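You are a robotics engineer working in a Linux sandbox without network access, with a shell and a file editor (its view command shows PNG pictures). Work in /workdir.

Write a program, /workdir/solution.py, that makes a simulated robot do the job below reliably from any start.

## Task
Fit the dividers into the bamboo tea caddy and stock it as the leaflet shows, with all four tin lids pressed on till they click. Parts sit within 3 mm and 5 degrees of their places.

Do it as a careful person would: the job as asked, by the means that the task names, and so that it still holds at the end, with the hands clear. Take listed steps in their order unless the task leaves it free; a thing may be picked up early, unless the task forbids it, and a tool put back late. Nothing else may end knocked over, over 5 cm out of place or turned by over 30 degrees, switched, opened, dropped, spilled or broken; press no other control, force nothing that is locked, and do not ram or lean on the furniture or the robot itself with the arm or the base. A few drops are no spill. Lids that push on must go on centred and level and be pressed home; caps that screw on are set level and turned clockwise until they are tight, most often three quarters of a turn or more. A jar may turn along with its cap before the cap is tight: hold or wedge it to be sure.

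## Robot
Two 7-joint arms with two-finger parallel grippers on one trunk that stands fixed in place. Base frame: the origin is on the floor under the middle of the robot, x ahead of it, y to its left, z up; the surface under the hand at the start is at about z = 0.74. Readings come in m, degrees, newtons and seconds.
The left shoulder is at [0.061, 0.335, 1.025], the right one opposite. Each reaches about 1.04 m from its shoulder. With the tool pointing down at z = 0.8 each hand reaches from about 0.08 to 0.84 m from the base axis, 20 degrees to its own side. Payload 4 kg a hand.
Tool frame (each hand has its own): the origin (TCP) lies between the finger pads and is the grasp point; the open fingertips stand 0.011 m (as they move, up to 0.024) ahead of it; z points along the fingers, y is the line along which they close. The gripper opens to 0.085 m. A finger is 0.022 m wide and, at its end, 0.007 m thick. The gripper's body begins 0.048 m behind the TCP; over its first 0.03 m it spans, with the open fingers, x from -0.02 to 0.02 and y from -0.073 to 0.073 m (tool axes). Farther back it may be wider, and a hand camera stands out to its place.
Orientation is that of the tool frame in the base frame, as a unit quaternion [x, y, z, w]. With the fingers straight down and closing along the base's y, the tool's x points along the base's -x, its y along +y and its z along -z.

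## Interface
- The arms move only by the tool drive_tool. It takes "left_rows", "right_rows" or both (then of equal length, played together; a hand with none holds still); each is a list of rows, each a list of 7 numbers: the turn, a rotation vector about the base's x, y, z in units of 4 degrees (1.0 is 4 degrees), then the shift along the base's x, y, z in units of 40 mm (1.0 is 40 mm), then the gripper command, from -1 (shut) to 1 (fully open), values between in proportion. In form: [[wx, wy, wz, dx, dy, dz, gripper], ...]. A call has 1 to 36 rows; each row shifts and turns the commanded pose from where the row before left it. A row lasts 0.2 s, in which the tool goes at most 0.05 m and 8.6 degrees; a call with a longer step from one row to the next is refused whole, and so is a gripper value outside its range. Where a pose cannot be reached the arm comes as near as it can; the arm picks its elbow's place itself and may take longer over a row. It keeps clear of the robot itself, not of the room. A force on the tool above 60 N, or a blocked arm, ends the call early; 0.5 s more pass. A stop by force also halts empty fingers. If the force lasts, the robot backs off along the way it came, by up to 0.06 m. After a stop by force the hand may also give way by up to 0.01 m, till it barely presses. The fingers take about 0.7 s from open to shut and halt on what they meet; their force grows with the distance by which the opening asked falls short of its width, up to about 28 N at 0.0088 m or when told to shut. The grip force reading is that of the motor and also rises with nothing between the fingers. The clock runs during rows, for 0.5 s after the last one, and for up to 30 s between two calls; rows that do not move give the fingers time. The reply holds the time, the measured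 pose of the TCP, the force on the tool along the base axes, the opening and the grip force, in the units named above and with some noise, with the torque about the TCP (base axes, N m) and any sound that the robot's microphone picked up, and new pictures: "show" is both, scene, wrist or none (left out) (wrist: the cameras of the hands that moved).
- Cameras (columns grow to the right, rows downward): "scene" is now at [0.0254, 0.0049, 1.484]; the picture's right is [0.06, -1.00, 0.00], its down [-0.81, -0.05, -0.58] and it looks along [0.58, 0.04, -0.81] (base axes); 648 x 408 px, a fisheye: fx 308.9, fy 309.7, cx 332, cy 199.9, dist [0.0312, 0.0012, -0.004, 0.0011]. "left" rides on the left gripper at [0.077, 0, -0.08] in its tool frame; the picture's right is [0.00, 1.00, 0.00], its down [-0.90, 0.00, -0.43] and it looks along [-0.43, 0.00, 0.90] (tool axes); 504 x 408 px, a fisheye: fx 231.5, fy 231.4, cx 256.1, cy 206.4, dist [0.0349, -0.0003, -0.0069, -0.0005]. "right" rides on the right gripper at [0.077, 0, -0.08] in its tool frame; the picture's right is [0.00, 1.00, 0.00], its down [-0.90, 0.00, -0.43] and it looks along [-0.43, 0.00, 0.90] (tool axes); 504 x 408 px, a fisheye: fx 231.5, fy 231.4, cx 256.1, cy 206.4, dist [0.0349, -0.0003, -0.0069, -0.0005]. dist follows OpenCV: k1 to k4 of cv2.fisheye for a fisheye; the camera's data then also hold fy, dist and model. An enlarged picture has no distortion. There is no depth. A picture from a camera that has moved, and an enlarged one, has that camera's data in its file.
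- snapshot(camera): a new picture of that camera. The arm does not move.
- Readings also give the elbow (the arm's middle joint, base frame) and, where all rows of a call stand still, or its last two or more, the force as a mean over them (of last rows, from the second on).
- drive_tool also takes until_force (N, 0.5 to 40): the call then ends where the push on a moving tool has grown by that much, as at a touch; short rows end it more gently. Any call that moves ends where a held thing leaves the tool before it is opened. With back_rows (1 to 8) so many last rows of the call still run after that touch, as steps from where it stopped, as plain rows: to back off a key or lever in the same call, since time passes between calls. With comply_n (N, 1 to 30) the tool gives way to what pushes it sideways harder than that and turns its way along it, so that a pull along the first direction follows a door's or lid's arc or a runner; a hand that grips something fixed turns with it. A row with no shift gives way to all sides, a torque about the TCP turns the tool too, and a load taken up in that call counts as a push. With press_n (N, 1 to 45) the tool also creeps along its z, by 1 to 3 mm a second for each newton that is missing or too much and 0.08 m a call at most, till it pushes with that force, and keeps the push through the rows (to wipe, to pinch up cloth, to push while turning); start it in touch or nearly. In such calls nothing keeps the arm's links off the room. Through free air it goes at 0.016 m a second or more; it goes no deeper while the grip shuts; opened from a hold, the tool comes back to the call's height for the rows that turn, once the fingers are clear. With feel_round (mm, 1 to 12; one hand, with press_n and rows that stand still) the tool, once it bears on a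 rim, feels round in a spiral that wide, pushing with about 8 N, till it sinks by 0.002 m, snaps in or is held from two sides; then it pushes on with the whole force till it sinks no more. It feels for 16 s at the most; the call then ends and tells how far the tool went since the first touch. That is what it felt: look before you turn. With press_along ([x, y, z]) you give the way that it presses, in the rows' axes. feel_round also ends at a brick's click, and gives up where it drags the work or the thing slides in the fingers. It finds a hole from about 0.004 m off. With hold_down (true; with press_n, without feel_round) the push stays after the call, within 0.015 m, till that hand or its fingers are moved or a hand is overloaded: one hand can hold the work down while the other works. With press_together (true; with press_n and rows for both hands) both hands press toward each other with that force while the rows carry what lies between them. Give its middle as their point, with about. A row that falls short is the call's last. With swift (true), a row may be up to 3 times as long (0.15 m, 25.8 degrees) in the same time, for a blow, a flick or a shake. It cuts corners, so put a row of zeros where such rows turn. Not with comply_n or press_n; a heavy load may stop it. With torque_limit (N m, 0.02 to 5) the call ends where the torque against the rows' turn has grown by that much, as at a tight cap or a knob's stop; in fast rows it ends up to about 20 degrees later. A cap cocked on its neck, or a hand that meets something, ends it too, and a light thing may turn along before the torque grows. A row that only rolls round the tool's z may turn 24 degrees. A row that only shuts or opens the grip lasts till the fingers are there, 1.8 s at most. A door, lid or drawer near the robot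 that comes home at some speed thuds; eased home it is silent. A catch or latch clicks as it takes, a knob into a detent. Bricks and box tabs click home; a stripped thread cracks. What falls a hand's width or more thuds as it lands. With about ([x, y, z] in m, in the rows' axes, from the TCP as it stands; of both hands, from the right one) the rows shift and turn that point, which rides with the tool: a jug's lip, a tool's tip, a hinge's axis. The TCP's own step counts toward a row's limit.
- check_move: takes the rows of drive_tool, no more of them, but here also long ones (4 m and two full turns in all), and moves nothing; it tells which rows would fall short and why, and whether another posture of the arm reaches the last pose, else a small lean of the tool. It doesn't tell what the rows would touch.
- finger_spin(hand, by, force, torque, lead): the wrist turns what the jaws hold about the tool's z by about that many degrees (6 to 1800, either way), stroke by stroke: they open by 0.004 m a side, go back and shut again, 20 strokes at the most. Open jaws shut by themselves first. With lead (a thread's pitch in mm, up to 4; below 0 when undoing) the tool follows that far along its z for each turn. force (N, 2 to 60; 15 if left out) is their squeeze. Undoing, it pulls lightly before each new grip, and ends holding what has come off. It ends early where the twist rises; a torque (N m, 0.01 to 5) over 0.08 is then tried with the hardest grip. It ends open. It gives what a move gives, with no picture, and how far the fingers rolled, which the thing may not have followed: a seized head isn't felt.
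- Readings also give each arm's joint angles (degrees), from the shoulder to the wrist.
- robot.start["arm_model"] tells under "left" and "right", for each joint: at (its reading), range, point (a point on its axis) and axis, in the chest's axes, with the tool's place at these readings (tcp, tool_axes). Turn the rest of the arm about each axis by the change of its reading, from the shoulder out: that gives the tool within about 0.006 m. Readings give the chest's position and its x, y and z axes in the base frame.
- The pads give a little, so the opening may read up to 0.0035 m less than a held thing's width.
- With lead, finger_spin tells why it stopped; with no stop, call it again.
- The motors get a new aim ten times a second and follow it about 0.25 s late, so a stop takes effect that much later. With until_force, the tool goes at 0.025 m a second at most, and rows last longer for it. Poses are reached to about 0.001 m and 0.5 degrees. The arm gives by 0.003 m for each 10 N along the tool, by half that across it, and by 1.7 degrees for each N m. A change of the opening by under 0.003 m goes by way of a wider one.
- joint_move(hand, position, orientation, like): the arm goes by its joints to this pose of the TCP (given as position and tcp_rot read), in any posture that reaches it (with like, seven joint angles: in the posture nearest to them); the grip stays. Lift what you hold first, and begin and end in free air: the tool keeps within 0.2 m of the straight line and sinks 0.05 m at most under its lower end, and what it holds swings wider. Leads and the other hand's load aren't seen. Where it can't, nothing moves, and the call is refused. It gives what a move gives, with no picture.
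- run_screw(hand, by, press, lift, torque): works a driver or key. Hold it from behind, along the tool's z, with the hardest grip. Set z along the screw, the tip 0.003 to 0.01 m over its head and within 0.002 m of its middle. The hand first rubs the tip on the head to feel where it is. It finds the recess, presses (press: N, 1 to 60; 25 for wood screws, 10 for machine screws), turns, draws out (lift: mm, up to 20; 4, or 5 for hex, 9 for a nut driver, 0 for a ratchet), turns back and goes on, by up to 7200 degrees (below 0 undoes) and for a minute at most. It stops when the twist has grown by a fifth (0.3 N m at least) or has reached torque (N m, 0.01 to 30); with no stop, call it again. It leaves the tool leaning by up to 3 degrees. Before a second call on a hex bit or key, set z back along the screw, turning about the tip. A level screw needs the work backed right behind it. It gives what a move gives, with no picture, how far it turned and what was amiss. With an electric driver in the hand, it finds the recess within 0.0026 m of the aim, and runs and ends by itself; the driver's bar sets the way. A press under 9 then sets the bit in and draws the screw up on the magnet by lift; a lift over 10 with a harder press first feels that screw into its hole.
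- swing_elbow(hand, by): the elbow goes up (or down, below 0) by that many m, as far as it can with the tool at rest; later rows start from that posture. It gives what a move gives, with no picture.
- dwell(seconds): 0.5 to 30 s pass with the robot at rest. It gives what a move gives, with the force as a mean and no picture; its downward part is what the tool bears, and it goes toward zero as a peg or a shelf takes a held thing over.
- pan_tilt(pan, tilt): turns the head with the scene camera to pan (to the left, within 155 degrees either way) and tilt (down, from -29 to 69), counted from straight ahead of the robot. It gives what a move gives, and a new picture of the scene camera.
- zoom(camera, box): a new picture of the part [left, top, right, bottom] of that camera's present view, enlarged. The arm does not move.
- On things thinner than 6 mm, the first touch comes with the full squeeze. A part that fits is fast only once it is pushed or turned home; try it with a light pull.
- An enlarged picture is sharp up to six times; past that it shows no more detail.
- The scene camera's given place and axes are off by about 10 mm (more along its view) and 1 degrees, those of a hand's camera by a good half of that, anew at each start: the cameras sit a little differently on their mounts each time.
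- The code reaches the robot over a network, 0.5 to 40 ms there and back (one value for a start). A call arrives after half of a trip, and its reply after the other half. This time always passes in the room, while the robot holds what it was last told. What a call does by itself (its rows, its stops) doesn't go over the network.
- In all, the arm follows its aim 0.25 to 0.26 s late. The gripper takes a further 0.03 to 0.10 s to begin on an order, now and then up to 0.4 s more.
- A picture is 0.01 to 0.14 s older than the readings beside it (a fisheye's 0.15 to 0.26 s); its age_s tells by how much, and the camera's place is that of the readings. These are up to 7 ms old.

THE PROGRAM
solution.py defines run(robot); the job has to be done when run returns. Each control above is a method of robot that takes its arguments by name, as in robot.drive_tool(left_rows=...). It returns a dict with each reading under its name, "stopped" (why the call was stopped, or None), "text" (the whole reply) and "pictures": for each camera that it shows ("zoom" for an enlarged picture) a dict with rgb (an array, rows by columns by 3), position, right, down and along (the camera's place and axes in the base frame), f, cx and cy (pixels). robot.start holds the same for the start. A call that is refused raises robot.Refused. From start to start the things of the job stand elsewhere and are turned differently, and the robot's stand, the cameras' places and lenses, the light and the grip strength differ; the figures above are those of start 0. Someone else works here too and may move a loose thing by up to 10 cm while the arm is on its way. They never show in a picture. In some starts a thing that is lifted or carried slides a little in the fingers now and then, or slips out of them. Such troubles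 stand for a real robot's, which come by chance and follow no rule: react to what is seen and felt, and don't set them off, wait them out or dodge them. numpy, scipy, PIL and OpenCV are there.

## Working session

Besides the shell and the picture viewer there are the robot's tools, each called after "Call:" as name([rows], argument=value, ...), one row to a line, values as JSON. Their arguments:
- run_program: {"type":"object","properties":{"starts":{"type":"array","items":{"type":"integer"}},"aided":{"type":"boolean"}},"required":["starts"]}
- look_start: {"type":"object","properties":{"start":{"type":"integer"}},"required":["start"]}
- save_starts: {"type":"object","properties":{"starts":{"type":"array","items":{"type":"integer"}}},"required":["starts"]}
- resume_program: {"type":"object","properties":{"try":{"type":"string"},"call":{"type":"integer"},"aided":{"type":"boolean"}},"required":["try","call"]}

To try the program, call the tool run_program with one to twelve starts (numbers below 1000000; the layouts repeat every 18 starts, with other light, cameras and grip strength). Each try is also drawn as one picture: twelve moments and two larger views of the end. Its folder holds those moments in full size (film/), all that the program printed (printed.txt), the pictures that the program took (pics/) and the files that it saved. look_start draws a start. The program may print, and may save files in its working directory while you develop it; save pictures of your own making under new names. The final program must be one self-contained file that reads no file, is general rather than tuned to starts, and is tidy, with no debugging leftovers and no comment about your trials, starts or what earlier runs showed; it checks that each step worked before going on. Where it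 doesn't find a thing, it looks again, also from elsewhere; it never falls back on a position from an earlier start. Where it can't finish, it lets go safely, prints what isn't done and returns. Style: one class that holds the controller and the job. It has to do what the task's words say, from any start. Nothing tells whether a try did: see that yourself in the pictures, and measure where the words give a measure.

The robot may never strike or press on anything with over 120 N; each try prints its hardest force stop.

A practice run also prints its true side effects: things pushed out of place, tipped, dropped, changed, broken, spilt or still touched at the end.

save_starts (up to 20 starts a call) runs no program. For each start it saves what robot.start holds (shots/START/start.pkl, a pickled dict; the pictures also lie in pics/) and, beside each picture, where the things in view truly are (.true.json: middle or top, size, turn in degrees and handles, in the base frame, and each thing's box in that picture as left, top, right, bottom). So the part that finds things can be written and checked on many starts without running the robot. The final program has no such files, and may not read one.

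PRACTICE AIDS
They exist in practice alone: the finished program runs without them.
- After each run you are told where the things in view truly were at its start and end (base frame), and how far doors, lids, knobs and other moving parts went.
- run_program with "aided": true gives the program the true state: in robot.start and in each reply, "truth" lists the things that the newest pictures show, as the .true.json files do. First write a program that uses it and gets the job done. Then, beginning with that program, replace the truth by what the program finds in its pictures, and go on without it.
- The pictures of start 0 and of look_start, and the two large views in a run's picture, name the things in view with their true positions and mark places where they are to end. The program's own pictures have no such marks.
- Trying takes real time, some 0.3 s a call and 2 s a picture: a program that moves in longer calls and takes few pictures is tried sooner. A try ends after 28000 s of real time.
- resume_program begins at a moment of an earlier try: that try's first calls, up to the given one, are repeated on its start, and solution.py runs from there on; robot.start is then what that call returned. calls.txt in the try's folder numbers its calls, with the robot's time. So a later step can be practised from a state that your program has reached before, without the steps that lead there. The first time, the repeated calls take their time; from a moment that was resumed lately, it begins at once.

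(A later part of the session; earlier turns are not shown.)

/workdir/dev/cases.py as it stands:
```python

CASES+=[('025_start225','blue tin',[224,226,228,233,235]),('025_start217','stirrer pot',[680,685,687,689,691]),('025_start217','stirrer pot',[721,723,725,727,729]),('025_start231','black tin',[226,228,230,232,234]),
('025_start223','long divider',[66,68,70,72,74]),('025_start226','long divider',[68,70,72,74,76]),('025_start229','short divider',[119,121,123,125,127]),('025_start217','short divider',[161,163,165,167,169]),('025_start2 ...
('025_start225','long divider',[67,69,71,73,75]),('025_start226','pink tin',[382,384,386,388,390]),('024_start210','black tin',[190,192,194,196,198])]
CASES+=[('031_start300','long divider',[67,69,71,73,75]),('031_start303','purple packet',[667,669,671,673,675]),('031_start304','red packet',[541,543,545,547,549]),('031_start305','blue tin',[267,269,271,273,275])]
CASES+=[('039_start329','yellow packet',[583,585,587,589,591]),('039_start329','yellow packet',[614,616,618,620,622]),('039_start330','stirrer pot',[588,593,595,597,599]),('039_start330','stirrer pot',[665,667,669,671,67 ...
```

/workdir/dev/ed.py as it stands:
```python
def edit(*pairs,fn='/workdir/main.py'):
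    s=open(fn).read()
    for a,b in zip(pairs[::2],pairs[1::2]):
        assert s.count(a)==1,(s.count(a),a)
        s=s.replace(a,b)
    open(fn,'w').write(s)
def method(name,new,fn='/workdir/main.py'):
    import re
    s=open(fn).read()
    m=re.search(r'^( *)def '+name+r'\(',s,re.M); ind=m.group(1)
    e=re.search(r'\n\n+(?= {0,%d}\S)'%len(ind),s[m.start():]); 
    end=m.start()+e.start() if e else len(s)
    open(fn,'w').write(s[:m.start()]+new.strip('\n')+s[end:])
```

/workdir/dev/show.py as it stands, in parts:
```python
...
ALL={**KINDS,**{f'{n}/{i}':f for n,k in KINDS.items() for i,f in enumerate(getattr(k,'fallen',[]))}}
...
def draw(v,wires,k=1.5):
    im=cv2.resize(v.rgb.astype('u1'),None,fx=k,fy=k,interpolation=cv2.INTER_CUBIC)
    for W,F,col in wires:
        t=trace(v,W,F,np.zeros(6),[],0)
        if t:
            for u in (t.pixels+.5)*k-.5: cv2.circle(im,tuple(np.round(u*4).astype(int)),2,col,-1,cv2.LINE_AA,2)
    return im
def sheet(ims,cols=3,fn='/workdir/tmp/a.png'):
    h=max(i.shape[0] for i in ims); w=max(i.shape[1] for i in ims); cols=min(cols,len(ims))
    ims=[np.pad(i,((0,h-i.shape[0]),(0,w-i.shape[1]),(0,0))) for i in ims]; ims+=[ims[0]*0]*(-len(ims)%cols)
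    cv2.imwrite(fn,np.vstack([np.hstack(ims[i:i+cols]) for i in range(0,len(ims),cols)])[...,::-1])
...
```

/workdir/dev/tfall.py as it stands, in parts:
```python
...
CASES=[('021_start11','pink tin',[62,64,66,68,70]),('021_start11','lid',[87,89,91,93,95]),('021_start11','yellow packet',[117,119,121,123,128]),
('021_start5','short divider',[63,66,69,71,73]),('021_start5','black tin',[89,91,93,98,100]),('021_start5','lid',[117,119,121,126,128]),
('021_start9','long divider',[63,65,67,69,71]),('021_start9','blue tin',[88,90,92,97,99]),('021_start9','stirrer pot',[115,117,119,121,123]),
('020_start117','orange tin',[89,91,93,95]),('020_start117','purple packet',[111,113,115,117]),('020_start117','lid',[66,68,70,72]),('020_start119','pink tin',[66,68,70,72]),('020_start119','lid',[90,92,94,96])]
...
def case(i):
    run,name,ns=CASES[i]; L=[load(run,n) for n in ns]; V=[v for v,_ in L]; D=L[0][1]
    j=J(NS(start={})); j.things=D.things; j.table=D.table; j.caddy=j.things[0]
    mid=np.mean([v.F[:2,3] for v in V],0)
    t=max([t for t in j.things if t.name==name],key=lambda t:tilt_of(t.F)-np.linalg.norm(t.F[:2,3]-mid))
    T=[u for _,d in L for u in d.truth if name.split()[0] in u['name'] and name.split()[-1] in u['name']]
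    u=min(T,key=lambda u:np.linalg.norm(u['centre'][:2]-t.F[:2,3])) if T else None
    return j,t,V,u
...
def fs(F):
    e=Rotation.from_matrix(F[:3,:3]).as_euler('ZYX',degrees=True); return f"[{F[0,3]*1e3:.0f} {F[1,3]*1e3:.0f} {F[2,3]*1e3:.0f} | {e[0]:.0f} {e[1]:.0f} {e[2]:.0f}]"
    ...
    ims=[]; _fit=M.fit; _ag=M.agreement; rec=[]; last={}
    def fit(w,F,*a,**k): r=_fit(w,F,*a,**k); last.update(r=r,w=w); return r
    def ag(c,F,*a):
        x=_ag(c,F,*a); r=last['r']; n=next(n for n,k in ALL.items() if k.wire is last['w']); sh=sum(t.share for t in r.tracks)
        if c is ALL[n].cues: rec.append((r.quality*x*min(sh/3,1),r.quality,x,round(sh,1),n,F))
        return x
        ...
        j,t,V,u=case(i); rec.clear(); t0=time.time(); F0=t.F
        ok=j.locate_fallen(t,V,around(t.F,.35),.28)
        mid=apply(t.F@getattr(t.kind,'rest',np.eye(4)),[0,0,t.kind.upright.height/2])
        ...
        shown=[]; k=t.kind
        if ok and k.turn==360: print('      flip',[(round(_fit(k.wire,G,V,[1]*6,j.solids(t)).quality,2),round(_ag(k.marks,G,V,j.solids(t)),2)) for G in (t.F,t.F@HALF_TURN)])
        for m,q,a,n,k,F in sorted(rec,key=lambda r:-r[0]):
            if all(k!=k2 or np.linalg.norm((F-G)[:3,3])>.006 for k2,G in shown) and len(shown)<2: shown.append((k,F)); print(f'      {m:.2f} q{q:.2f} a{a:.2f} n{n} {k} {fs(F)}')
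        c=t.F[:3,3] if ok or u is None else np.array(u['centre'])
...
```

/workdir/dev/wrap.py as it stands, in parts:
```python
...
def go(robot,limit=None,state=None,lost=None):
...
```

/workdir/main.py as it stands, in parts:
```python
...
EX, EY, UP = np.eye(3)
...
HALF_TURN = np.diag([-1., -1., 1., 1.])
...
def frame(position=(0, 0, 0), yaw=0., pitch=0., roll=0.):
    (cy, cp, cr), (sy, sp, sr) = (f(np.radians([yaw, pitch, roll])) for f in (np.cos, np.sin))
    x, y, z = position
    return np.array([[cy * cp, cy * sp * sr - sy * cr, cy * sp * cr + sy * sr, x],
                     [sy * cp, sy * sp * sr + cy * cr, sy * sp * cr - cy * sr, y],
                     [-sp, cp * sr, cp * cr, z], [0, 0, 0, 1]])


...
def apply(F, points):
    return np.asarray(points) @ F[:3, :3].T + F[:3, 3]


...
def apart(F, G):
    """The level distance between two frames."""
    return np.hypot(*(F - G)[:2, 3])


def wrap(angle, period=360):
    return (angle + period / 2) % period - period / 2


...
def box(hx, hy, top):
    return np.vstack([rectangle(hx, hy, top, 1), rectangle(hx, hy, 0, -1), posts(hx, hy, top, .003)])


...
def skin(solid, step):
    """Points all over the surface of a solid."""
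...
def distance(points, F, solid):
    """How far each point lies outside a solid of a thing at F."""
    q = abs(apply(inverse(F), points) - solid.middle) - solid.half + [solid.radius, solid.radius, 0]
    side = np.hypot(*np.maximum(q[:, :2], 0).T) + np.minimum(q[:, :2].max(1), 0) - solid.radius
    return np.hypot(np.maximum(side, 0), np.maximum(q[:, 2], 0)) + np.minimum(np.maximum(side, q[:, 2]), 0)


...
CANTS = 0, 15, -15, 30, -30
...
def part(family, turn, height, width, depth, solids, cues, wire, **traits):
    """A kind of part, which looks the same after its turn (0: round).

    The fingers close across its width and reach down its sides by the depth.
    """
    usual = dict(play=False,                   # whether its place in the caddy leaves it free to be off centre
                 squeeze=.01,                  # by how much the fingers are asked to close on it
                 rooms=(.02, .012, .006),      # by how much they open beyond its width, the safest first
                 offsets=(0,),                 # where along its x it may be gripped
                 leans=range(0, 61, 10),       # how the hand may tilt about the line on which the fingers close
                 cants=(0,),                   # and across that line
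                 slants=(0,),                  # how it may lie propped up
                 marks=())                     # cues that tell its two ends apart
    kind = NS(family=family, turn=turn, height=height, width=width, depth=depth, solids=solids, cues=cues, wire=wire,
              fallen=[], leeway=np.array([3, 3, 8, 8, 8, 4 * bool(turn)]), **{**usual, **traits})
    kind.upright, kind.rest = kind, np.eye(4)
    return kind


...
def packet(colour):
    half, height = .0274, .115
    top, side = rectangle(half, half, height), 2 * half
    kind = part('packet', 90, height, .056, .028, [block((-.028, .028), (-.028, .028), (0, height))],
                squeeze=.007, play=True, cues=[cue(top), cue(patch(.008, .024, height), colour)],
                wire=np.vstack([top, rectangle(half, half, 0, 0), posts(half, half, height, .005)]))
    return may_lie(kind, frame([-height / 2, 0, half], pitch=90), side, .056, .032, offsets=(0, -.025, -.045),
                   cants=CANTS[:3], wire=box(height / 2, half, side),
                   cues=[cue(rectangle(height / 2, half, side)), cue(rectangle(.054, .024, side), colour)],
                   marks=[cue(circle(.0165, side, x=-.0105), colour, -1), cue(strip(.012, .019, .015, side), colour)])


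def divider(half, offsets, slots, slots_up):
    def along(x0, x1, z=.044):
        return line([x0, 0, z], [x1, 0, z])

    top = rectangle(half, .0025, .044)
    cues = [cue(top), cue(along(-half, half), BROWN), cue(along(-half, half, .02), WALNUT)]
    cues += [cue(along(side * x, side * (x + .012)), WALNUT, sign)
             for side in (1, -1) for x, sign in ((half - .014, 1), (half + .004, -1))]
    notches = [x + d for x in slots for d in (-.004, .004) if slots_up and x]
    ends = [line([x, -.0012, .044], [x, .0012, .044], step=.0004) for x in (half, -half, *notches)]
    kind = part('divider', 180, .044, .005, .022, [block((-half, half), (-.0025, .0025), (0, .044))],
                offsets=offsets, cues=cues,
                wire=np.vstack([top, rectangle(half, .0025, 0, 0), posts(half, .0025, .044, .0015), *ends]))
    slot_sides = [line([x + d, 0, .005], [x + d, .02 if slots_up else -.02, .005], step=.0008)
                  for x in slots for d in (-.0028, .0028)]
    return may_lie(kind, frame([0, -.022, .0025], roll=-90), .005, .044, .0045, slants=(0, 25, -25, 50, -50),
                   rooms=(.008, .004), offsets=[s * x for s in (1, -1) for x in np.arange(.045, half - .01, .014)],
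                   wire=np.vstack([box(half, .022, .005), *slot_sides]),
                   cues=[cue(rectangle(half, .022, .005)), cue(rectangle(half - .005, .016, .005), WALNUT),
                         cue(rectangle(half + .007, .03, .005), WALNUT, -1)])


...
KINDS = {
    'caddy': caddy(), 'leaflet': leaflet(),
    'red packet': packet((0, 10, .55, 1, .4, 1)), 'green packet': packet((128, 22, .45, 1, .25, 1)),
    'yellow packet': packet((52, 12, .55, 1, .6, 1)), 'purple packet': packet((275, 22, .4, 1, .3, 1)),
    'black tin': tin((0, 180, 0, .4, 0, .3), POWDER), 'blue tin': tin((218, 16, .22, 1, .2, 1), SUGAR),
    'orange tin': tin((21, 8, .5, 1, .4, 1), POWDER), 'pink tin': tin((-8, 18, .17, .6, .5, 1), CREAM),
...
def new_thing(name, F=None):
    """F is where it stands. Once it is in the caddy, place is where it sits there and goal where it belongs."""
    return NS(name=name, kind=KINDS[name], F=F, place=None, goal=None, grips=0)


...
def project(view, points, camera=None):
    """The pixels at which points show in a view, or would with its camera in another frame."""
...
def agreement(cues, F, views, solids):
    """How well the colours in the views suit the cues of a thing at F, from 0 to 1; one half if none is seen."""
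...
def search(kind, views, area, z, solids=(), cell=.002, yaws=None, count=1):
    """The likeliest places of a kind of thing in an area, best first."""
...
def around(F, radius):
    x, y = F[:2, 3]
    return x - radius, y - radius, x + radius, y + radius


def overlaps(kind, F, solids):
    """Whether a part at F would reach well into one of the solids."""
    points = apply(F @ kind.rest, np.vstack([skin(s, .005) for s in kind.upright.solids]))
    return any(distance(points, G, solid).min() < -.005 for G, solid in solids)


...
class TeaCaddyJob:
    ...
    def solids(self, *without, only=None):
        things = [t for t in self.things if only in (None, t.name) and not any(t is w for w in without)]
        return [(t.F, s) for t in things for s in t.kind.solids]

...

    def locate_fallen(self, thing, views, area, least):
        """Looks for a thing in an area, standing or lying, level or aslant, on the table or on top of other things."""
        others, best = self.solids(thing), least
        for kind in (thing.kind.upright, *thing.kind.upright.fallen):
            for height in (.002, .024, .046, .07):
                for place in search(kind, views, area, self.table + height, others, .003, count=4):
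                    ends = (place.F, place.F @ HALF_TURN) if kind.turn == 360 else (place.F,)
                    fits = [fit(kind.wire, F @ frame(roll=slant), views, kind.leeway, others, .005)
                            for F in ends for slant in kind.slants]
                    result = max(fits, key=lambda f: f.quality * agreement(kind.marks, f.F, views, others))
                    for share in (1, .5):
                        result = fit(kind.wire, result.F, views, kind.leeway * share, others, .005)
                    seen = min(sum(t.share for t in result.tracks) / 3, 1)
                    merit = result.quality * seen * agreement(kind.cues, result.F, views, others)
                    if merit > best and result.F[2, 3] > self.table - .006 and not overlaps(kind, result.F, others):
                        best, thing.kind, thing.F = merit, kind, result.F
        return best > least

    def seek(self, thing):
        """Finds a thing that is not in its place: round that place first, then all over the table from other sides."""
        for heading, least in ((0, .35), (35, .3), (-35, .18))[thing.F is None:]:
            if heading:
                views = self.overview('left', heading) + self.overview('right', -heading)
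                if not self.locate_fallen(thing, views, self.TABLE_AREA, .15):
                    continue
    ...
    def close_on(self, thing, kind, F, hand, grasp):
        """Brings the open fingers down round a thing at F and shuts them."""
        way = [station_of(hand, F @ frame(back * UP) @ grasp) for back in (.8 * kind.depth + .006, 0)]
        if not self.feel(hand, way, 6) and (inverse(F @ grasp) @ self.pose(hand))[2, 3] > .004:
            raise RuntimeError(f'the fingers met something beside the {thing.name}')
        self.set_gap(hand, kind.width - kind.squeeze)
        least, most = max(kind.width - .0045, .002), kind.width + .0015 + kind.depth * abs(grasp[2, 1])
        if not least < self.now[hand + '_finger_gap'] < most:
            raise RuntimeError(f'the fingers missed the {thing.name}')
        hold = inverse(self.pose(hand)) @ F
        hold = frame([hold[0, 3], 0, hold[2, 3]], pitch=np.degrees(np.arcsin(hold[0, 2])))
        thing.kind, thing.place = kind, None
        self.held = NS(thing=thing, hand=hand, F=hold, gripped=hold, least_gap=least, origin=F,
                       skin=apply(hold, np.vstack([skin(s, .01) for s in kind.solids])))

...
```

View /workdir/tmp/a.png

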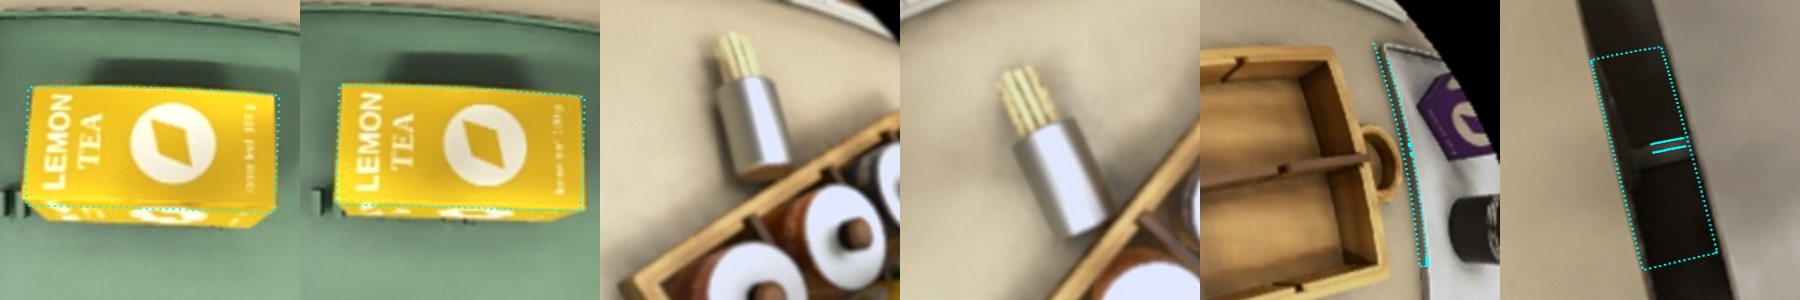

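```bash
cd /workdir/dev && grep "closed\|picked" ../runs/031_start301/dev.txt | sed -n 1,30p | cut -c1-110 | grep "0\.04" | head -5; python - <<'E'
from ed import edit, method
edit("""                 slants=(0,),                  # how it may lie propped up
""","""                 pitches=(), rolls=(),         # how it may be propped up after a fall
""",
"""    kind.upright, kind.rest = kind, np.eye(4)
""","""    kind.upright, kind.rest = kind, np.eye(4)
    kind.slants = [np.eye(4), *[frame(pitch=p) for p in kind.pitches], *[frame(roll=r) for r in kind.rolls]]
""",
"""                   cants=CANTS[:3], wire=box(height / 2, half, side),""","""                   cants=CANTS[:3], pitches=(20, -20), rolls=(20, -20), wire=box(height / 2, half, side),""",
"""                offsets=offsets, cues=cues,
""","""                offsets=offsets, pitches=(30, -30), cues=cues,
""",
"""slants=(0, 25, -25, 50, -50),""","""rolls=(25, -25, 50, -50),""",
"""        least, most = max(kind.width - .0045, .002), kind.width + .0015 + kind.depth * abs(grasp[2, 1])
""","""        least, most = max(kind.width - .0045, .002), kind.width + .0005 + kind.depth / 4
""")
method('locate_fallen','''
    def locate_fallen(self, thing, views, area, least):
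        """Looks for a thing in an area, standing or lying, level or aslant, on the table or on top of other things."""
        others, best = self.solids(thing), least

        def merit(kind, result, depth):
            if result.F[2, 3] < self.table - depth or overlaps(kind, result.F, others, depth):
                return 0.
            seen = min(sum(t.share for t in result.tracks) / 3, 1)
            return result.quality * seen * agreement(kind.cues, result.F, views, others) ** 2

        for kind in (thing.kind.upright, *thing.kind.upright.fallen):
            for height in (.002, .024, .046, .07):
                for place in search(kind, views, area, self.table + height, others, .003, count=4):
                    ends = (place.F, place.F @ HALF_TURN) if kind.turn == 360 else (place.F,)
                    fits = [fit(kind.wire, F @ slant, views, kind.leeway, others, .005)
                            for F in ends for slant in kind.slants]
                    result = max(fits, key=lambda f: merit(kind, f, .01) * agreement(kind.marks, f.F, views, others))
                    for share in (1, .5):
                        result = fit(kind.wire, result.F, views, kind.leeway * share, others, .005)
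                    if merit(kind, result, .0055) > best:
                        best, thing.kind, thing.F = merit(kind, result, .0055), kind, result.F
        return best > least
''')
method('overlaps','''
def overlaps(kind, F, solids, depth):
    """Whether a part at F would reach into one of the solids by more than a depth."""
    points = apply(F @ kind.rest, np.vstack([skin(s, .005) for s in kind.upright.solids]))
    return any(distance(points, G, solid).min() < -depth for G, solid in solids)
''')
s=open('tfall.py').read()
s=s.replace("""        x=_ag(c,F,*a); r=last['r']; n=next(n for n,k in ALL.items() if k.wire is last['w']); sh=sum(t.share for t in r.tracks)
        if c is ALL[n].cues: rec.append((r.quality*x*min(sh/3,1),r.quality,x,round(sh,1),n,F))""","""        x=_ag(c,F,*a); r=last['r']; n=next(n for n,k in ALL.items() if k.wire is last['w']); sh=sum(t.share for t in r.tracks)
        if c is ALL[n].cues and F is r.F and last['fine']: rec.append((r.quality*x*x*min(sh/3,1),r.quality,x,round(sh,1),n,F))""").replace("last.update(r=r,w=w)","last.update(r=r,w=w,fine=a[1][0]<2)").replace("around(t.F,.35),.28)","around(t.F,.35),.15)").replace("        if ok and k.turn==360: print('      flip'","        if 0: print('      flip'").replace("np.linalg.norm((F-G)[:3,3])>.006","np.linalg.norm((F-G)[:3,3])>.012")
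open('tfall.py','w').write(s)
E
(python tfall.py 0,1,2,3,4,5,6,7,8,9,10,11,12,13,14,15,16,17 > ../tmp/f1.txt 2>&1 &) ; python tfall.py 30,31,32,33,34,35,18,19,20,21,22,23,24,25,26,27,28,29 > ../tmp/f2.txt 2>&1; sleep 5; cat ../tmp/f2.txt ../tmp/f1.txt | sed "s/array(//; s/np.float64//g; s/_start/_/" | cut -c1-140
```

```text
    closed {'left': ([-0.3, -4.5, 5.5], 0.0464, [-33, 44, -13, 102, 15, 36, 11])}
  picked 0.0464 39.9 [-0.3, -4.5, 5.5]
    closed {'left': ([-2.5, 0.8, 5.4], 0.0441, [-15, 45, -7, 98, 6, 35, -61])}
  picked 0.0441 34.5 [-2.5, 0.8, 5.4]
    closed {'left': ([-0.7, -0.1, -0.1], 0.0443, [-13, 46, -4, 96, 4, 36, -58])}
Still running in the background as job /tmp/bash_jobs.1000/65b939e87e18 (pid 3313).
```

```bash
sleep 20; cd /workdir/dev; cat ../tmp/f2.txt ../tmp/f1.txt | sed "s/array(//; s/np.float64//g; s/_start/_/; s/\]), /] /" | awk '/^[0-9]/{printf "\n%s", $0; k=0; next} {k++; if(k==1) printf " || %s %s %s", $1,$2,$3; else printf " | 2nd %s", $1}' | cut -c1-175
```

```text
30 ('039_329', 'yellow packet') True yellow packet/0 [585 372 752 | 93 0 19] err ([ 1., -0., -1.] -177.0, 90) 28s 20 || 0.81 q0.81 a1.00 | 2nd 0.28
31 ('039_329', 'yellow packet') True yellow packet/0 [588 345 752 | 93 0 17] err ([ 0., -0., -1.] -177.0, 90) 29s 22 || 0.78 q0.78 a1.00 | 2nd 0.26
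32 ('039_330', 'stirrer pot') True stirrer pot/0 [600 158 735 | 12 -1 0] err ([-0.,  8., -5.] -83.0, 90) 23s 19 || 0.36 q0.39 a0.96 | 2nd 0.32
33 ('039_330', 'stirrer pot') True stirrer pot/0 [601 152 737 | 7 -3 0] err ([ 0., -0., -2.] -83.0, 90) 23s 12 || 0.34 q0.52 a0.81 | 2nd 0.07
34 ('039_332', 'short divider') True short divider [599 215 792 | 172 -27 5] err ([-8., 10., 41.] -86.0, 0) 51s 22 || 0.19 q0.32 a0.77 | 2nd 0.14
35 ('039_332', 'short divider') True short divider/0 [920 -522 736 | 180 0 -7] err ([ 298., -658.,  -32.] -86.0, 0) 42s 19 || 0.19 q0.42 a0.66 | 2nd 0.18
18 ('025_223', 'long divider') True long divider/0 [580 490 756 | 2 -0 -7] err ([-2.,  1.,  1.] 1.0, 90) 76s 21 || 0.70 q0.79 a0.94 | 2nd 0.39
19 ('025_226', 'long divider') True long divider/0 [615 532 789 | -172 -0 -5] err ([ 0., -0.,  0.] 7.0, 90) 91s 32 || 0.54 q0.64 a0.92 | 2nd 0.32
20 ('025_229', 'short divider') True short divider [596 407 742 | 173 -0 -0] err ([ 44., -18.,  -2.] -90.0, 0) 51s 29 || 0.70 q0.75 a0.97 | 2nd 0.26
21 ('025_217', 'short divider') True short divider/0 [597 315 751 | -174 1 -25] err ([ 0., -2., -2.] 91.0, 108) 53s 28 || 0.66 q0.72 a0.95 | 2nd 0.23
22 ('025_231', 'yellow packet') True yellow packet/0 [770 273 749 | -43 7 6] err ([-0., -1.,  0.] -134.0, 95) 33s 25 || 0.74 q0.74 a1.00 | 2nd 0.04
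23 ('025_225', 'long divider') True long divider [468 439 742 | 179 0 -0] err ([-0.,  1., -2.] 0.0, 0) 58s 32 || 0.66 q0.78 a0.92 | 2nd 0.27
24 ('025_226', 'pink tin') True pink tin [549 -394 739 | -0 2 -1] err ([ 0., -0., -1.] 65.0, 0) 16s 21 || 0.60 q0.67 a0.94 | 2nd 0.10
25 ('024_210', 'black tin') True black tin [546 -397 743 | 0 -1 -1] err ([ 2.,  1., -1.] -92.0, 0) 20s 34 || 0.40 q0.46 a0.94 | 2nd 0.19
26 ('031_300', 'long divider') True long divider/0 [589 493 744 | -178 0 -14] err ([ 0., -0., -2.] 3.0, 104) 63s 30 || 0.57 q0.65 a0.94 | 2nd 0.32
27 ('031_303', 'purple packet') True purple packet/0 [800 -23 741 | -91 -0 -1] err ([-0.,  1.,  0.] -62.0, 90) 17s 11 || 0.79 q0.79 a1.00 | 2nd 0.03
28 ('031_304', 'red packet') True red packet/0 [815 -524 741 | -97 -0 -0] err ([ 0.,  1., -0.] 173.0, 90) 19s 14 || 0.72 q0.72 a1.00 | 2nd 0.04
29 ('031_305', 'blue tin') True blue tin [1049 -278 739 | -0 -1 0] err ([ 1.,  0., -1.] -160.0, 0) 14s 13 || 0.46 q0.55 a0.92 | 2nd 0.10
0 ('021_11', 'pink tin') True pink tin/1 [649 -551 739 | -135 -1 -0] err ([-1.,  0., -2.] 135.0, 90) 23s 23 || 0.62 q0.67 a0.96 | 2nd 0.36
1 ('021_11', 'lid') True lid/0 [380 -11 740 | 168 -0 0] err ([ 19., 226.,  -3.] -90.0, 0) 16s 24 || 0.73 q0.74 a1.00 | 2nd 0.29
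2 ('021_11', 'yellow packet') True yellow packet/0 [316 300 749 | -44 3 -0] err ([-1., -0., -1.] -134.0, 93) 38s 34 || 0.70 q0.73 a0.98 | 2nd 0.04
3 ('021_5', 'short divider') True short divider/0 [571 150 738 | 136 -1 3] err ([ 0., -1., -1.] 47.0, 90) 59s 32 || 0.72 q0.80 a0.95 | 2nd 0.31
4 ('021_5', 'black tin') True black tin/1 [441 -155 736 | 43 -1 -0] err ([ 0., -1., -3.] 134.0, 89) 28s 37 || 0.43 q0.63 a0.83 | 2nd 0.23
5 ('021_5', 'lid') True lid/0 [664 -58 771 | 175 -3 0] err ([ 217., -194.,   32.] 136.0, 0) 14s 24 || 0.40 q0.52 a1.00 | 2nd 0.25
6 ('021_9', 'long divider') True long divider/0 [714 462 746 | 169 0 19] err ([ 0., -0., -1.] -11.0, 72) 91s 30 || 0.63 q0.79 a0.89 | 2nd 0.36
7 ('021_9', 'blue tin') True blue tin/1 [460 -140 737 | -150 -0 -0] err ([-1.,  1., -3.] -59.0, 90) 23s 24 || 0.61 q0.69 a0.94 | 2nd 0.24
8 ('021_9', 'stirrer pot') True stirrer pot/0 [725 269 738 | 144 -3 -0] err ([-1.,  0., -1.] 54.0, 90) 23s 19 || 0.41 q0.49 a0.92 | 2nd 0.19
9 ('020_117', 'orange tin') True orange tin/1 [391 578 739 | 116 2 0] err ([-1.,  1., -1.] 27.0, 90) 24s 41 || 0.44 q0.56 a0.89 | 2nd 0.16
10 ('020_117', 'purple packet') True purple packet/0 [503 -235 749 | 87 -4 0] err ([-1.,  1., -0.] -90.0, 86) 27s 22 || 0.74 q0.74 a1.00 | 2nd 0.04
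11 ('020_117', 'lid') True lid [570 560 740 | 0 2 2] err ([213., 797.,  -3.] -90.0, 0) 10s 27 || 0.58 q0.62 a0.97 | 2nd 0.32
12 ('020_119', 'pink tin') True pink tin [359 -486 741 | -0 1 -0] err ([1., 2., 1.] -142.0, 0) 22s 23 || 0.48 q0.56 a0.99 | 2nd 0.12
13 ('020_119', 'lid') True lid [664 261 740 | 0 1 3] err ([306., 498.,  -4.] -90.0, 0) 10s 19 || 0.71 q0.71 a1.00 | 2nd 0.05
14 ('025_225', 'blue tin') True blue tin/0 [544 -148 737 | 0 -1 -0] err ([-0., -1., -3.] -75.0, 180) 25s 21 || 0.67 q0.68 a1.00 | 2nd 0.26
15 ('025_217', 'stirrer pot') True stirrer pot/0 [852 310 739 | -9 0 -0] err ([ 1., -0., -1.] -99.0, 90) 22s 10 || 0.51 q0.55 a0.96 | 2nd 0.07
16 ('025_217', 'stirrer pot') True stirrer pot/0 [852 310 739 | -9 1 0] err ([ 1., -1., -2.] -99.0, 90) 23s 10 || 0.50 q0.51 a0.99 | 2nd 0.08
17 ('025_231', 'black tin') True black tin [741 -357 741 | -0 -0 -1] err ([-0., -0., -3.] 34.0, 0) 27s 31 || 0.37 q0.38 a0.99 | 2nd 0.32
```

```bash
cd /workdir/dev && cat > thook.py <<'E'
from tfall import *
CASES.append(('039_start332','short divider',[879,881,883,885,887])); CASES.append(('039_start332','short divider',[889,891,893,895,897]))
for i in (34,len(CASES)-2,len(CASES)-1):
    j,t,V,u=case(i); k=KINDS['short divider']
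    if i!=34:
        j.things=[x for x in j.things if x.name!='short divider' or x.place is not None]+[t:=new_thing('short divider',frame([.55,.22,.8]))]
    O=j.solids(t); F=frame([.528,.221,.798],6,-37)@frame([0,0,-.022])
    r=fit(k.wire,F,V,[1,1,1,2,2,2],O,.005); print(i,'true',fs(r.F),round(r.quality,2),round(sum(x.share for x in r.tracks),1),round(agreement(k.cues,r.F,V,O),2),overlaps(k,r.F,O,.0055))
    for h in (.002,.024,.046,.07):
        print('  ',h,[(round(float(p.score),2),fs(p.F)[:-5]) for p in search(k,V,around(F,.35),j.table+h,O,.003,count=4) if apart(p.F,F)<.09])
E
python thook.py
```

```text
34 true [541 222 780 | 7 -37 -1] 0.69 4.6 0.67 False
   0.002 [(0.74, '[536 229 740 | 12'), (0.7, '[578 220 740 | 174')]
   0.024 []
   0.046 [(0.69, '[605 196 784 | 88')]
   0.07 [(0.65, '[563 166 808 | 95'), (0.63, '[584 220 808 | 0'), (0.63, '[608 178 808 | 52')]
36 true [542 223 780 | 6 -38 -1] 0.72 3.6 0.97 False
   0.002 [(0.75, '[527 238 740 | 24'), (0.67, '[545 205 740 | 168')]
   0.024 [(0.69, '[542 229 762 | 24')]
   0.046 [(0.69, '[605 166 784 | 98'), (0.68, '[557 214 784 | 21'), (0.65, '[539 157 784 | 92')]
   0.07 [(0.69, '[572 202 808 | 18'), (0.64, '[593 160 808 | 104'), (0.62, '[542 133 808 | 107')]
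37 true [542 222 780 | 7 -37 -1] 0.66 4.7 0.68 False
   0.002 [(0.77, '[536 217 740 | 0'), (0.68, '[599 208 740 | 95'), (0.68, '[548 250 740 | 31')]
   0.024 [(0.72, '[611 193 762 | 101')]
   0.046 [(0.71, '[605 196 784 | 98'), (0.69, '[587 214 784 | 174')]
   0.07 [(0.67, '[569 223 808 | 177')]
```

```bash
cd /workdir/dev && python - <<'E'
from ed import edit, method
edit("""    kind.slants = [np.eye(4), *[frame(pitch=p) for p in kind.pitches], *[frame(roll=r) for r in kind.rolls]]
""","""    kind.slants = [frame(roll=roll) for roll in (0, *kind.rolls)]
    kind.slants += [frame(solids[0].half[0] * abs(np.sin(np.radians(p))) * UP, pitch=p) for p in kind.pitches]
""","pitches=(30, -30), cues=cues","pitches=(33, -33), cues=cues",
"((0, .35), (35, .3), (-35, .18))","((0, .3), (35, .27), (-35, .22))",
"self.TABLE_AREA, .15)","self.TABLE_AREA, .12)")
E
cat >> cases.py <<'E'
CASES+=[('039_start332','short divider',[879,881,883,885,887]),('039_start332','short divider',[889,891,893,895,897])]
E
(python tfall.py 34,30,20 > ../tmp/f1.txt 2>&1 &) ; python tfall.py 36,37,22 > ../tmp/f2.txt 2>&1; sleep 15; cat ../tmp/f1.txt ../tmp/f2.txt | sed "s/array(//; s/np.float64//g; s/_start/_/; s/\]), /] /" | cut -c1-150; cat tway.py | head -40
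```

```text
34 ('039_332', 'short divider') True short divider [541 222 780 | -173 37 1] err ([-89.,  16.,  27.] -86.0, 0) 42s 25
      0.32 q0.69 a0.67 n4.6 short divider [541 222 780 | -173 37 1]
      0.23 q0.33 a0.90 n2.5 short divider [526 245 735 | 25 -4 2]
30 ('039_329', 'yellow packet') True yellow packet/0 [585 372 752 | 93 0 19] err ([ 1., -0., -1.] -177.0, 90) 26s 20
      0.81 q0.81 a1.00 n5.0 yellow packet/0 [585 372 752 | 93 0 19]
      0.16 q0.37 a0.65 n5.0 yellow packet/0 [598 400 745 | -88 -2 -1]
20 ('025_229', 'short divider') True short divider [596 407 742 | 173 -0 -0] err ([ 44., -18.,  -2.] -90.0, 0) 44s 30
      0.70 q0.75 a0.97 n4.8 short divider [596 407 742 | 173 -0 -0]
      0.26 q0.42 a0.83 n2.8 short divider/0 [566 158 808 | -20 14 -38]
36 ('039_332', 'short divider') True short divider [542 223 780 | 6 -37 -1] err ([-93.,  86.,  28.] -86.0, 0) 46s 25
      0.68 q0.71 a0.97 n3.6 short divider [542 223 780 | 6 -37 -1]
      0.20 q0.33 a0.77 n3.3 short divider [541 164 826 | 94 47 -15]
37 ('039_332', 'short divider') True short divider [542 222 780 | 7 -37 -1] err ([ 0.,  0., -0.] -84.0, 37) 41s 28
      0.31 q0.66 a0.68 n4.7 short divider [542 222 780 | 7 -37 -1]
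      0.22 q0.42 a0.73 n4.0 short divider [619 191 786 | 87 17 -20]
22 ('025_231', 'yellow packet') True yellow packet/0 [770 273 749 | -43 7 6] err ([-0., -1.,  0.] -134.0, 95) 28s 24
      0.74 q0.74 a1.00 n4.7 yellow packet/0 [770 273 749 | -43 7 6]
      0.04 q0.23 a0.50 n2.3 yellow packet [450 322 750 | 23 -10 2]
"""offline: is there a way to pick a fallen thing up?"""
from tfall import *
import pickle,os
def found(i):
    j,t,V,u=case(i); fn=f'/workdir/tmp/found{i}.pkl'
    if os.path.exists(fn): k,t.F=pickle.load(open(fn,'rb')); t.kind=ALL[k]
    else:
        if not j.locate_fallen(t,V,around(t.F,.35),.2): return None
        pickle.dump((kn(t.kind),t.F),open(fn,'wb'))
    return j,t,V,u
if __name__=='__main__':
  ims=[]
  for i in map(int,sys.argv[1].split(',')):
    r=found(i)
    if not r: print(i,'not found'); continue
    j,t,V,u=r; t0=time.time()
    place=next(p for n,b,p in STEPS if n==t.name and (n=="lid" or not any(x.place is not None and x.name==n and apart(x.place,p)<.01 for x in j.things))); goal=j.caddy.F@place if t.name!='lid' else j.caddy.F@frame([0,-.03,.06])
    S=j.solids(t); P=sorted(j.picks(t,S),key=lambda p:p.cost); t1=time.time()
    p=j.plan(t,goal)
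    print(i,CASES[i][:2],kn(t.kind),fs(t.F),'picks',len(P),[(q.hand,round(q.cost,1),q.room,np.round(q.grasp[0,3],3),q.pick.station[3:].round(0).tolist()) for q in P[:2]],'plan',round(p.cost,1),f'{t1-t0:.1f}s {time.time()-t1:.1f}s')
    for v in V[2:3]:
        im=draw(v,[(x.kind.wire,x.F,(0,255,255)) for x in j.things],2); q=np.clip((project(v,t.F[:3,3])*2).astype(int),250,[758,566]); ims.append(im[q[1]-250:q[1]+250,q[0]-250:q[0]+250])
  sheet(ims,3)
```

```bash
cd /workdir && ls runs/039_start332/state0143.pkl runs/039_start329/state0570.pkl runs/039_start330/state0585.pkl && cat > solution.py <<'E'
import sys,os
sys.path.insert(0,'/workdir/dev')
import wrap
def run(robot):
    n=int(os.getcwd().split('start')[-1])
    k,lim={332:(143,4),329:(570,15),330:(585,None)}[n]
    wrap.go(robot,limit=lim,state=f'/workdir/runs/039_start{n}/state{k:04d}.pkl')
E
```

```text
runs/039_start329/state0570.pkl
runs/039_start330/state0585.pkl
runs/039_start332/state0143.pkl
```

Call:
resume_program(try="039_start332", call=143, aided=true)

```text
start 332: the program ran to its end; ended at 634 s after 92 calls; force stops 0; side effects: none; picture: runs/040_start332/film.png
truly, at the start (base frame, m): bamboo tea caddy middle [0.622, 0.108, 0.762], turned -86.0 degrees; long divider middle [0.57, 0.55, 0.766], turned -1.0 degrees; short divider middle [0.57, 0.512, 0.766], turned -91.0 degrees; short divider middle [0.569, 0.474, 0.766], turned -91.0 degrees; short divider middle [0.568, 0.436, 0.766], turned -91.0 degrees; black coffee tin middle [0.579, -0.164, 0.775], turned -122.0 degrees; blue sugar tin middle [0.541, -0.409, 0.771], turned -55.0 degrees; orange cocoa tin middle [0.463, -0.13, 0.775], turned 0.0 degrees; pink whitener tin middle [0.538, -0.311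, 0.775], turned -3.0 degrees; red tea packet middle [0.422, -0.027, 0.797], turned 171.0 degrees; green tea packet middle [0.627, -0.291, 0.801], turned 35.0 degrees; yellow tea packet middle [0.685, 0.367, 0.801], turned -91.0 degrees; purple tea packet middle [0.676, -0.16, 0.801], turned -145.0 degrees; stirrer pot middle [0.53, 0.357, 0.793], turned -37.0 degrees; tin lid middle [0.458, -0.22, 0.755], turned -90.0 degrees; tin lid middle [0.454, 0.072, 0.752], turned -75.0 degrees
truly, at the end (base frame, m): bamboo tea caddy middle [0.624, 0.109, 0.762], turned -86.0 degrees; long divider middle [0.622, 0.138, 0.77], turned -86.0 degrees; short divider middle [0.617, 0.206, 0.77], turned -86.0 degrees; short divider middle [0.622, 0.137, 0.77], turned -86.0 degrees; short divider middle [0.627, 0.069, 0.77], turned -86.0 degrees; black coffee tin middle [0.579, -0.164, 0.775], turned -122.0 degrees; blue sugar tin middle [0.541, -0.409, 0.771], turned -55.0 degrees; orange cocoa tin middle [0.463, -0.13, 0.775], turned 0.0 degrees; pink whitener tin middle [0.538, -0.311, 0.775], turned -3.0 degrees; red tea packet middle [0.422, -0.027, 0.797], turned 171.0 degrees; green tea packet middle [0.627, -0.291, 0.801], turned 35.0 degrees; yellow tea packet middle [0.685, 0.367, 0.801], turned -91.0 degrees; purple tea packet middle [0.676, -0.16, 0.801], turned -145.0 degrees; stirrer pot middle [0.53, 0.357, 0.793], turned -37.0 degrees; tin lid middle [0.458, -0.22, 0.755], turned -90.0 degrees; tin lid middle [0.454, 0.072, 0.752], turned -75.0 degrees
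Stopped: dev limit. Not done: black tin, blue tin, orange tin, pink tin, lid, lid, lid, lid, red packet, green packet, yellow packet, purple packet, stirrer pot, the last check
```

Call:
resume_program(try="039_start329", call=570, aided=true)

```text
start 329: the program ran to its end; ended at 1380 s after 71 calls; force stops 0; side effects: none; picture: runs/041_start329/film.png
truly, at the start (base frame, m): bamboo tea caddy middle [0.531, -0.005, 0.762], turned -2.0 degrees; long divider middle [0.518, 0.451, 0.766], turned 1.0 degrees; short divider middle [0.519, 0.413, 0.766], turned -89.0 degrees; short divider middle [0.52, 0.375, 0.766], turned -89.0 degrees; short divider middle [0.521, 0.337, 0.766], turned -89.0 degrees; black coffee tin middle [0.385, -0.137, 0.771], turned -16.0 degrees; blue sugar tin middle [0.676, -0.148, 0.771], turned -6.0 degrees; orange cocoa tin middle [0.573, -0.139, 0.771], turned 76.0 degrees; pink whitener tin middle [0.409, -0.388, 0.775], turned 40.0 degrees; red tea packet middle [0.509, -0.354, 0.801], turned -9.0 degrees; green tea packet middle [0.749, -0.306, 0.797], turned -139.0 degrees; yellow tea packet middle [0.599, 0.269, 0.801], turned -160.0 degrees; purple tea packet middle [0.621, -0.266, 0.801], turned 85.0 degrees; stirrer pot middle [0.797, 0.312, 0.789], turned -165.0 degrees; tin lid middle [0.604, -0.489, 0.752], turned 72.0 degrees; tin lid middle [0.408, -0.237, 0.755], turned -90.0 degrees
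truly, at the end (base frame, m): bamboo tea caddy middle [0.532, -0.005, 0.762], turned -2.0 degrees; long divider middle [0.503, -0.005, 0.77], turned -2.0 degrees; short divider middle [0.572, -0.007, 0.77], turned 178.0 degrees; short divider middle [0.434, -0.003, 0.77], turned 178.0 degrees; short divider middle [0.503, -0.005, 0.77], turned 178.0 degrees; black coffee tin middle [0.399, -0.036, 0.779], turned -128.0 degrees; blue sugar tin middle [0.467, -0.037, 0.779], turned -24.0 degrees; orange cocoa tin middle [0.536, -0.039, 0.779], turned 58.0 degrees; pink whitener tin middle [0.606, -0.042, 0.779], turned 67.0 degrees; red tea packet middle [0.401, 0.033, 0.805], turned 88.0 degrees; green tea packet middle [0.47, 0.03, 0.805], turned 178.0 degrees; yellow tea packet middle [0.539, 0.029, 0.805], turned 88.0 degrees; purple tea packet middle [0.621, -0.266, 0.801], turned 85.0 degrees; stirrer pot middle [0.797, 0.312, 0.789], turned -165.0 degrees; tin lid middle [0.606, -0.042, 0.816], turned 0.0 degrees; tin lid middle [0.536, -0.039, 0.816], turned -47.0 degrees
Stopped: dev limit. Not done: purple packet, stirrer pot, the last check
```

Call:
resume_program(try="039_start330", call=585, aided=true)

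```text
start 330: the program ran to its end; ended at 1494 s after 76 calls; force stops 0; side effects: none; picture: runs/042_start330/film.png
truly, at the start (base frame, m): bamboo tea caddy middle [0.501, 0.108, 0.762], turned 123.0 degrees; long divider middle [0.525, 0.538, 0.766], turned 0.0 degrees; short divider middle [0.525, 0.5, 0.766], turned -90.0 degrees; short divider middle [0.525, 0.462, 0.766], turned -90.0 degrees; short divider middle [0.525, 0.424, 0.766], turned -90.0 degrees; black coffee tin middle [0.572, -0.416, 0.771], turned -101.0 degrees; blue sugar tin middle [0.536, -0.176, 0.775], turned -82.0 degrees; orange cocoa tin middle [0.506, -0.285, 0.775], turned 164.0 degrees; pink whitener tin middle [0.408, -0.303, 0.775], turned -90.0 degrees; red tea packet middle [0.637, -0.177, 0.801], turned -107.0 degrees; green tea packet middle [0.719, -0.426, 0.797], turned -89.0 degrees; yellow tea packet middle [0.641, 0.435, 0.801], turned -180.0 degrees; purple tea packet middle [0.804, -0.321, 0.797], turned 149.0 degrees; stirrer pot middle [0.507, 0.35, 0.793], turned -124.0 degrees; tin lid middle [0.408, -0.22, 0.755], turned -90.0 degrees; tin lid middle [0.408, -0.137, 0.755], turned -90.0 degrees
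truly, at the end (base frame, m): bamboo tea caddy middle [0.502, 0.108, 0.762], turned 123.0 degrees; long divider middle [0.518, 0.084, 0.77], turned -57.0 degrees; short divider middle [0.555, 0.026, 0.77], turned -57.0 degrees; short divider middle [0.481, 0.143, 0.77], turned 123.0 degrees; short divider middle [0.518, 0.084, 0.77], turned -57.0 degrees; black coffee tin middle [0.602, 0.016, 0.779], turned -53.0 degrees; blue sugar tin middle [0.566, 0.073, 0.779], turned 10.0 degrees; orange cocoa tin middle [0.528, 0.131, 0.779], turned 154.0 degrees; pink whitener tin middle [0.491, 0.19, 0.779], turned 17.0 degrees; red tea packet middle [0.544, -0.022, 0.805], turned 122.0 degrees; green tea packet middle [0.507, 0.037, 0.805], turned 32.0 degrees; yellow tea packet middle [0.47, 0.094, 0.805], turned 122.0 degrees; purple tea packet middle [0.433, 0.153, 0.805], turned -58.0 degrees; stirrer pot middle [0.624, 0.155, 0.76], turned -83.0 degrees; tin lid middle [0.602, 0.016, 0.816], turned -58.0 degrees; tin lid middle [0.491, 0.19, 0.816], turned 140.0 degrees
Traceback (most recent call last):
  File "/workdir/dev/wrap.py", line 126, in go
    if state and j.lost: j.recover()
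                         ~~~~~~~~~^^
  File "/workdir/dev/wrap.py", line 83, in recover
    super().recover()
    ~~~~~~~~~~~~~~~^^
  File "/workdir/main.py", line 1503, in recover
    self.seek(self.lost)
    ~~~~~~~~~^^^^^^^^^^^
  File "/workdir/main.py", line 986, in seek
    raise LookupError(f'the {thing.name} is nowhere to be seen')
LookupError: the stirrer pot is nowhere to be seen
```

```bash
cd /workdir/dev && grep "FOUND" ../runs/042_start330/dev.txt | cut -c1-200; cat > tpot.py <<'E'
from tfall import *
import ast
L=[ast.literal_eval(re.search(r'(\[[0-9, ]+\]) cpu',l).group(1)) for l in open('../runs/042_start330/dev.txt') if 'FOUND' in l]
ims=[]
for ns in L:
    CASES.append(('042_start330','stirrer pot',ns)); j,t,V,u=case(len(CASES)-1); k=KINDS['stirrer pot'].fallen[0]; O=j.solids(t)
    F=frame([.601,.152,.738],7)
    r=fit(k.wire,F,V,[1,1,1,0,1,1],O,.005); print(ns,fs(r.F),round(r.quality,2),round(sum(x.share for x in r.tracks),1),round(agreement(k.cues,r.F,V,O),2),[round(agreement([c],r.F,V,O),2) for c in k.cues],overlaps(k,r.F,O,.0055),j.gains)
    print('   ',[(round(float(p.score),2),fs(p.F)[:-5]) for p in search(k,V,around(F,.35),j.table+.002,O,.003,count=4)])
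    if len(ns)==5 and len(ims)<10:
      for v in V:
        im=draw(v,[(k.wire,r.F,(0,255,255))],3); p=np.clip((project(v,r.F[:3,3])*3).astype(int),160,[1352,1064]); ims.append(im[p[1]-160:p[1]+160,p[0]-160:p[0]+160])
sheet(ims,5)
E
python tpot.py
```

```text
  FOUND True stirrer pot/0 [598.3 167.5 749.6 | 4.0 11.2 -0.6] TRUE-err [ 2.6 14.6  4.4] yaw -3.0 tilt 90 [3, 8, 10, 12, 14] cpu 15
  FOUND False stirrer pot/0 [598.3 167.5 749.6 | 4.0 11.2 -0.6] TRUE-err [ 2.6 14.6  4.4] yaw -3.0 tilt 90 [17, 19, 21, 23, 25] cpu 15
  FOUND False stirrer pot/0 [598.3 167.5 749.6 | 4.0 11.2 -0.6] TRUE-err [ 2.6 14.6  4.4] yaw -3.0 tilt 90 [31, 34, 36, 38, 43, 46, 48, 50] cpu 45
  FOUND False stirrer pot/0 [598.3 167.5 749.6 | 4.0 11.2 -0.6] TRUE-err [ 2.6 14.6  4.4] yaw -3.0 tilt 90 [55, 57, 59, 63, 68, 70, 72, 76] cpu 45Traceback (most recent call last):
  File "/workdir/dev/tpot.py", line 3, in <module>
    L=[ast.literal_eval(re.search(r'(\[[0-9, ]+\]) cpu',l).group(1)) for l in open('../runs/042_start330/dev.txt') if 'FOUND' in l]
                                                                              ~~~~^^^^^^^^^^^^^^^^^^^^^^^^^^^^^^^^
FileNotFoundError: [Errno 2] No such file or directory: '../runs/042_start330/dev.txt'
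```

View /workdir/tmp/a.png

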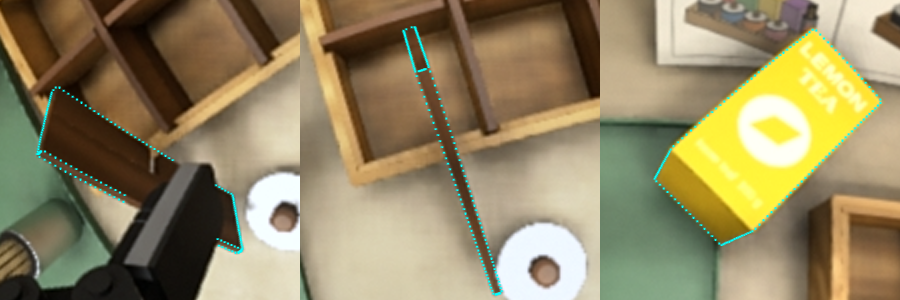

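```bash
cd /workdir/dev && sed -i "s#'../runs/042#'/workdir/runs/042#; s/,j.gains)/)/" tpot.py && python tpot.py; cat show.py | head -20 | cut -c1-220
```

```text
[3, 8, 10, 12, 14] [601 151 738 | 8 -1 -0] 0.5 3.5 0.79 [0.5, np.float64(1.0), np.float64(0.63), 0.5] False
    [(0.61, '[611 159 742 | -171'), (0.6, '[746 210 742 | -87'), (0.59, '[749 93 742 | -87'), (0.58, '[746 183 742 | 87')]
[17, 19, 21, 23, 25] [600 152 737 | 7 -1 -0] 0.5 4.5 0.83 [0.5, np.float64(1.0), np.float64(0.69), 0.5] False
    [(0.61, '[611 159 742 | -171'), (0.59, '[752 189 742 | 94'), (0.58, '[752 87 742 | -87'), (0.57, '[542 -66 742 | 3')]
[31, 34, 36, 38, 43, 46, 48, 50] [600 153 739 | 8 -2 -0] 0.55 3.3 0.89 [0.5, np.float64(1.0), np.float64(0.79), 0.5] False
    [(0.58, '[596 153 742 | 7'), (0.56, '[746 201 742 | -87'), (0.55, '[746 78 742 | -87'), (0.55, '[746 174 742 | 87')]
[55, 57, 59, 63, 68, 70, 72, 76] [601 152 739 | 8 -2 -0] 0.54 5.3 0.86 [0.5, np.float64(1.0), np.float64(0.75), 0.5] False
    [(0.58, '[596 153 742 | 7'), (0.55, '[749 201 742 | -87'), (0.55, '[749 174 742 | 91'), (0.54, '[749 294 742 | -87')]
"""show.py RUN call,call,... [scale] [nowire]: draws saved views with the believed wires"""
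import sys,pickle; sys.path.insert(0,'/workdir')
from main import *
ALL={**KINDS,**{f'{n}/{i}':f for n,k in KINDS.items() for i,f in enumerate(getattr(k,'fallen',[]))}}
tilt_of=lambda F:np.degrees(np.arccos(min(F[2,2],1)))
def load(run,n):
    D=pickle.load(open(f'/workdir/runs/{run}/view{n:04d}.pkl','rb')); v=NS(**D['view'])
    if 'raw' not in D['view']: v.raw=v.rgb; v.rgb=v.rgb.astype('f4')
    else: develop(v,D['gains'][v.camera] if v.camera in D['gains'] else gains_for([v]))
    D['things']=[NS(name=t[0],kind=ALL.get(t[4] if len(t)>3 else t[0]),F=t[1],place=t[2],goal=t[3] if len(t)>3 else None,grips=0) for t in D['things']]; return v,NS(**D)
def draw(v,wires,k=1.5):
    im=cv2.resize(v.rgb.astype('u1'),None,fx=k,fy=k,interpolation=cv2.INTER_CUBIC)
    for W,F,col in wires:
        t=trace(v,W,F,np.zeros(6),[],0)
        if t:
            for u in (t.pixels+.5)*k-.5: cv2.circle(im,tuple(np.round(u*4).astype(int)),2,col,-1,cv2.LINE_AA,2)
    return im
def sheet(ims,cols=3,fn='/workdir/tmp/a.png'):
    h=max(i.shape[0] for i in ims); w=max(i.shape[1] for i in ims); cols=min(cols,len(ims))
    ims=[np.pad(i,((0,h-i.shape[0]),(0,w-i.shape[1]),(0,0))) for i in ims]; ims+=[ims[0]*0]*(-len(ims)%cols)
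```

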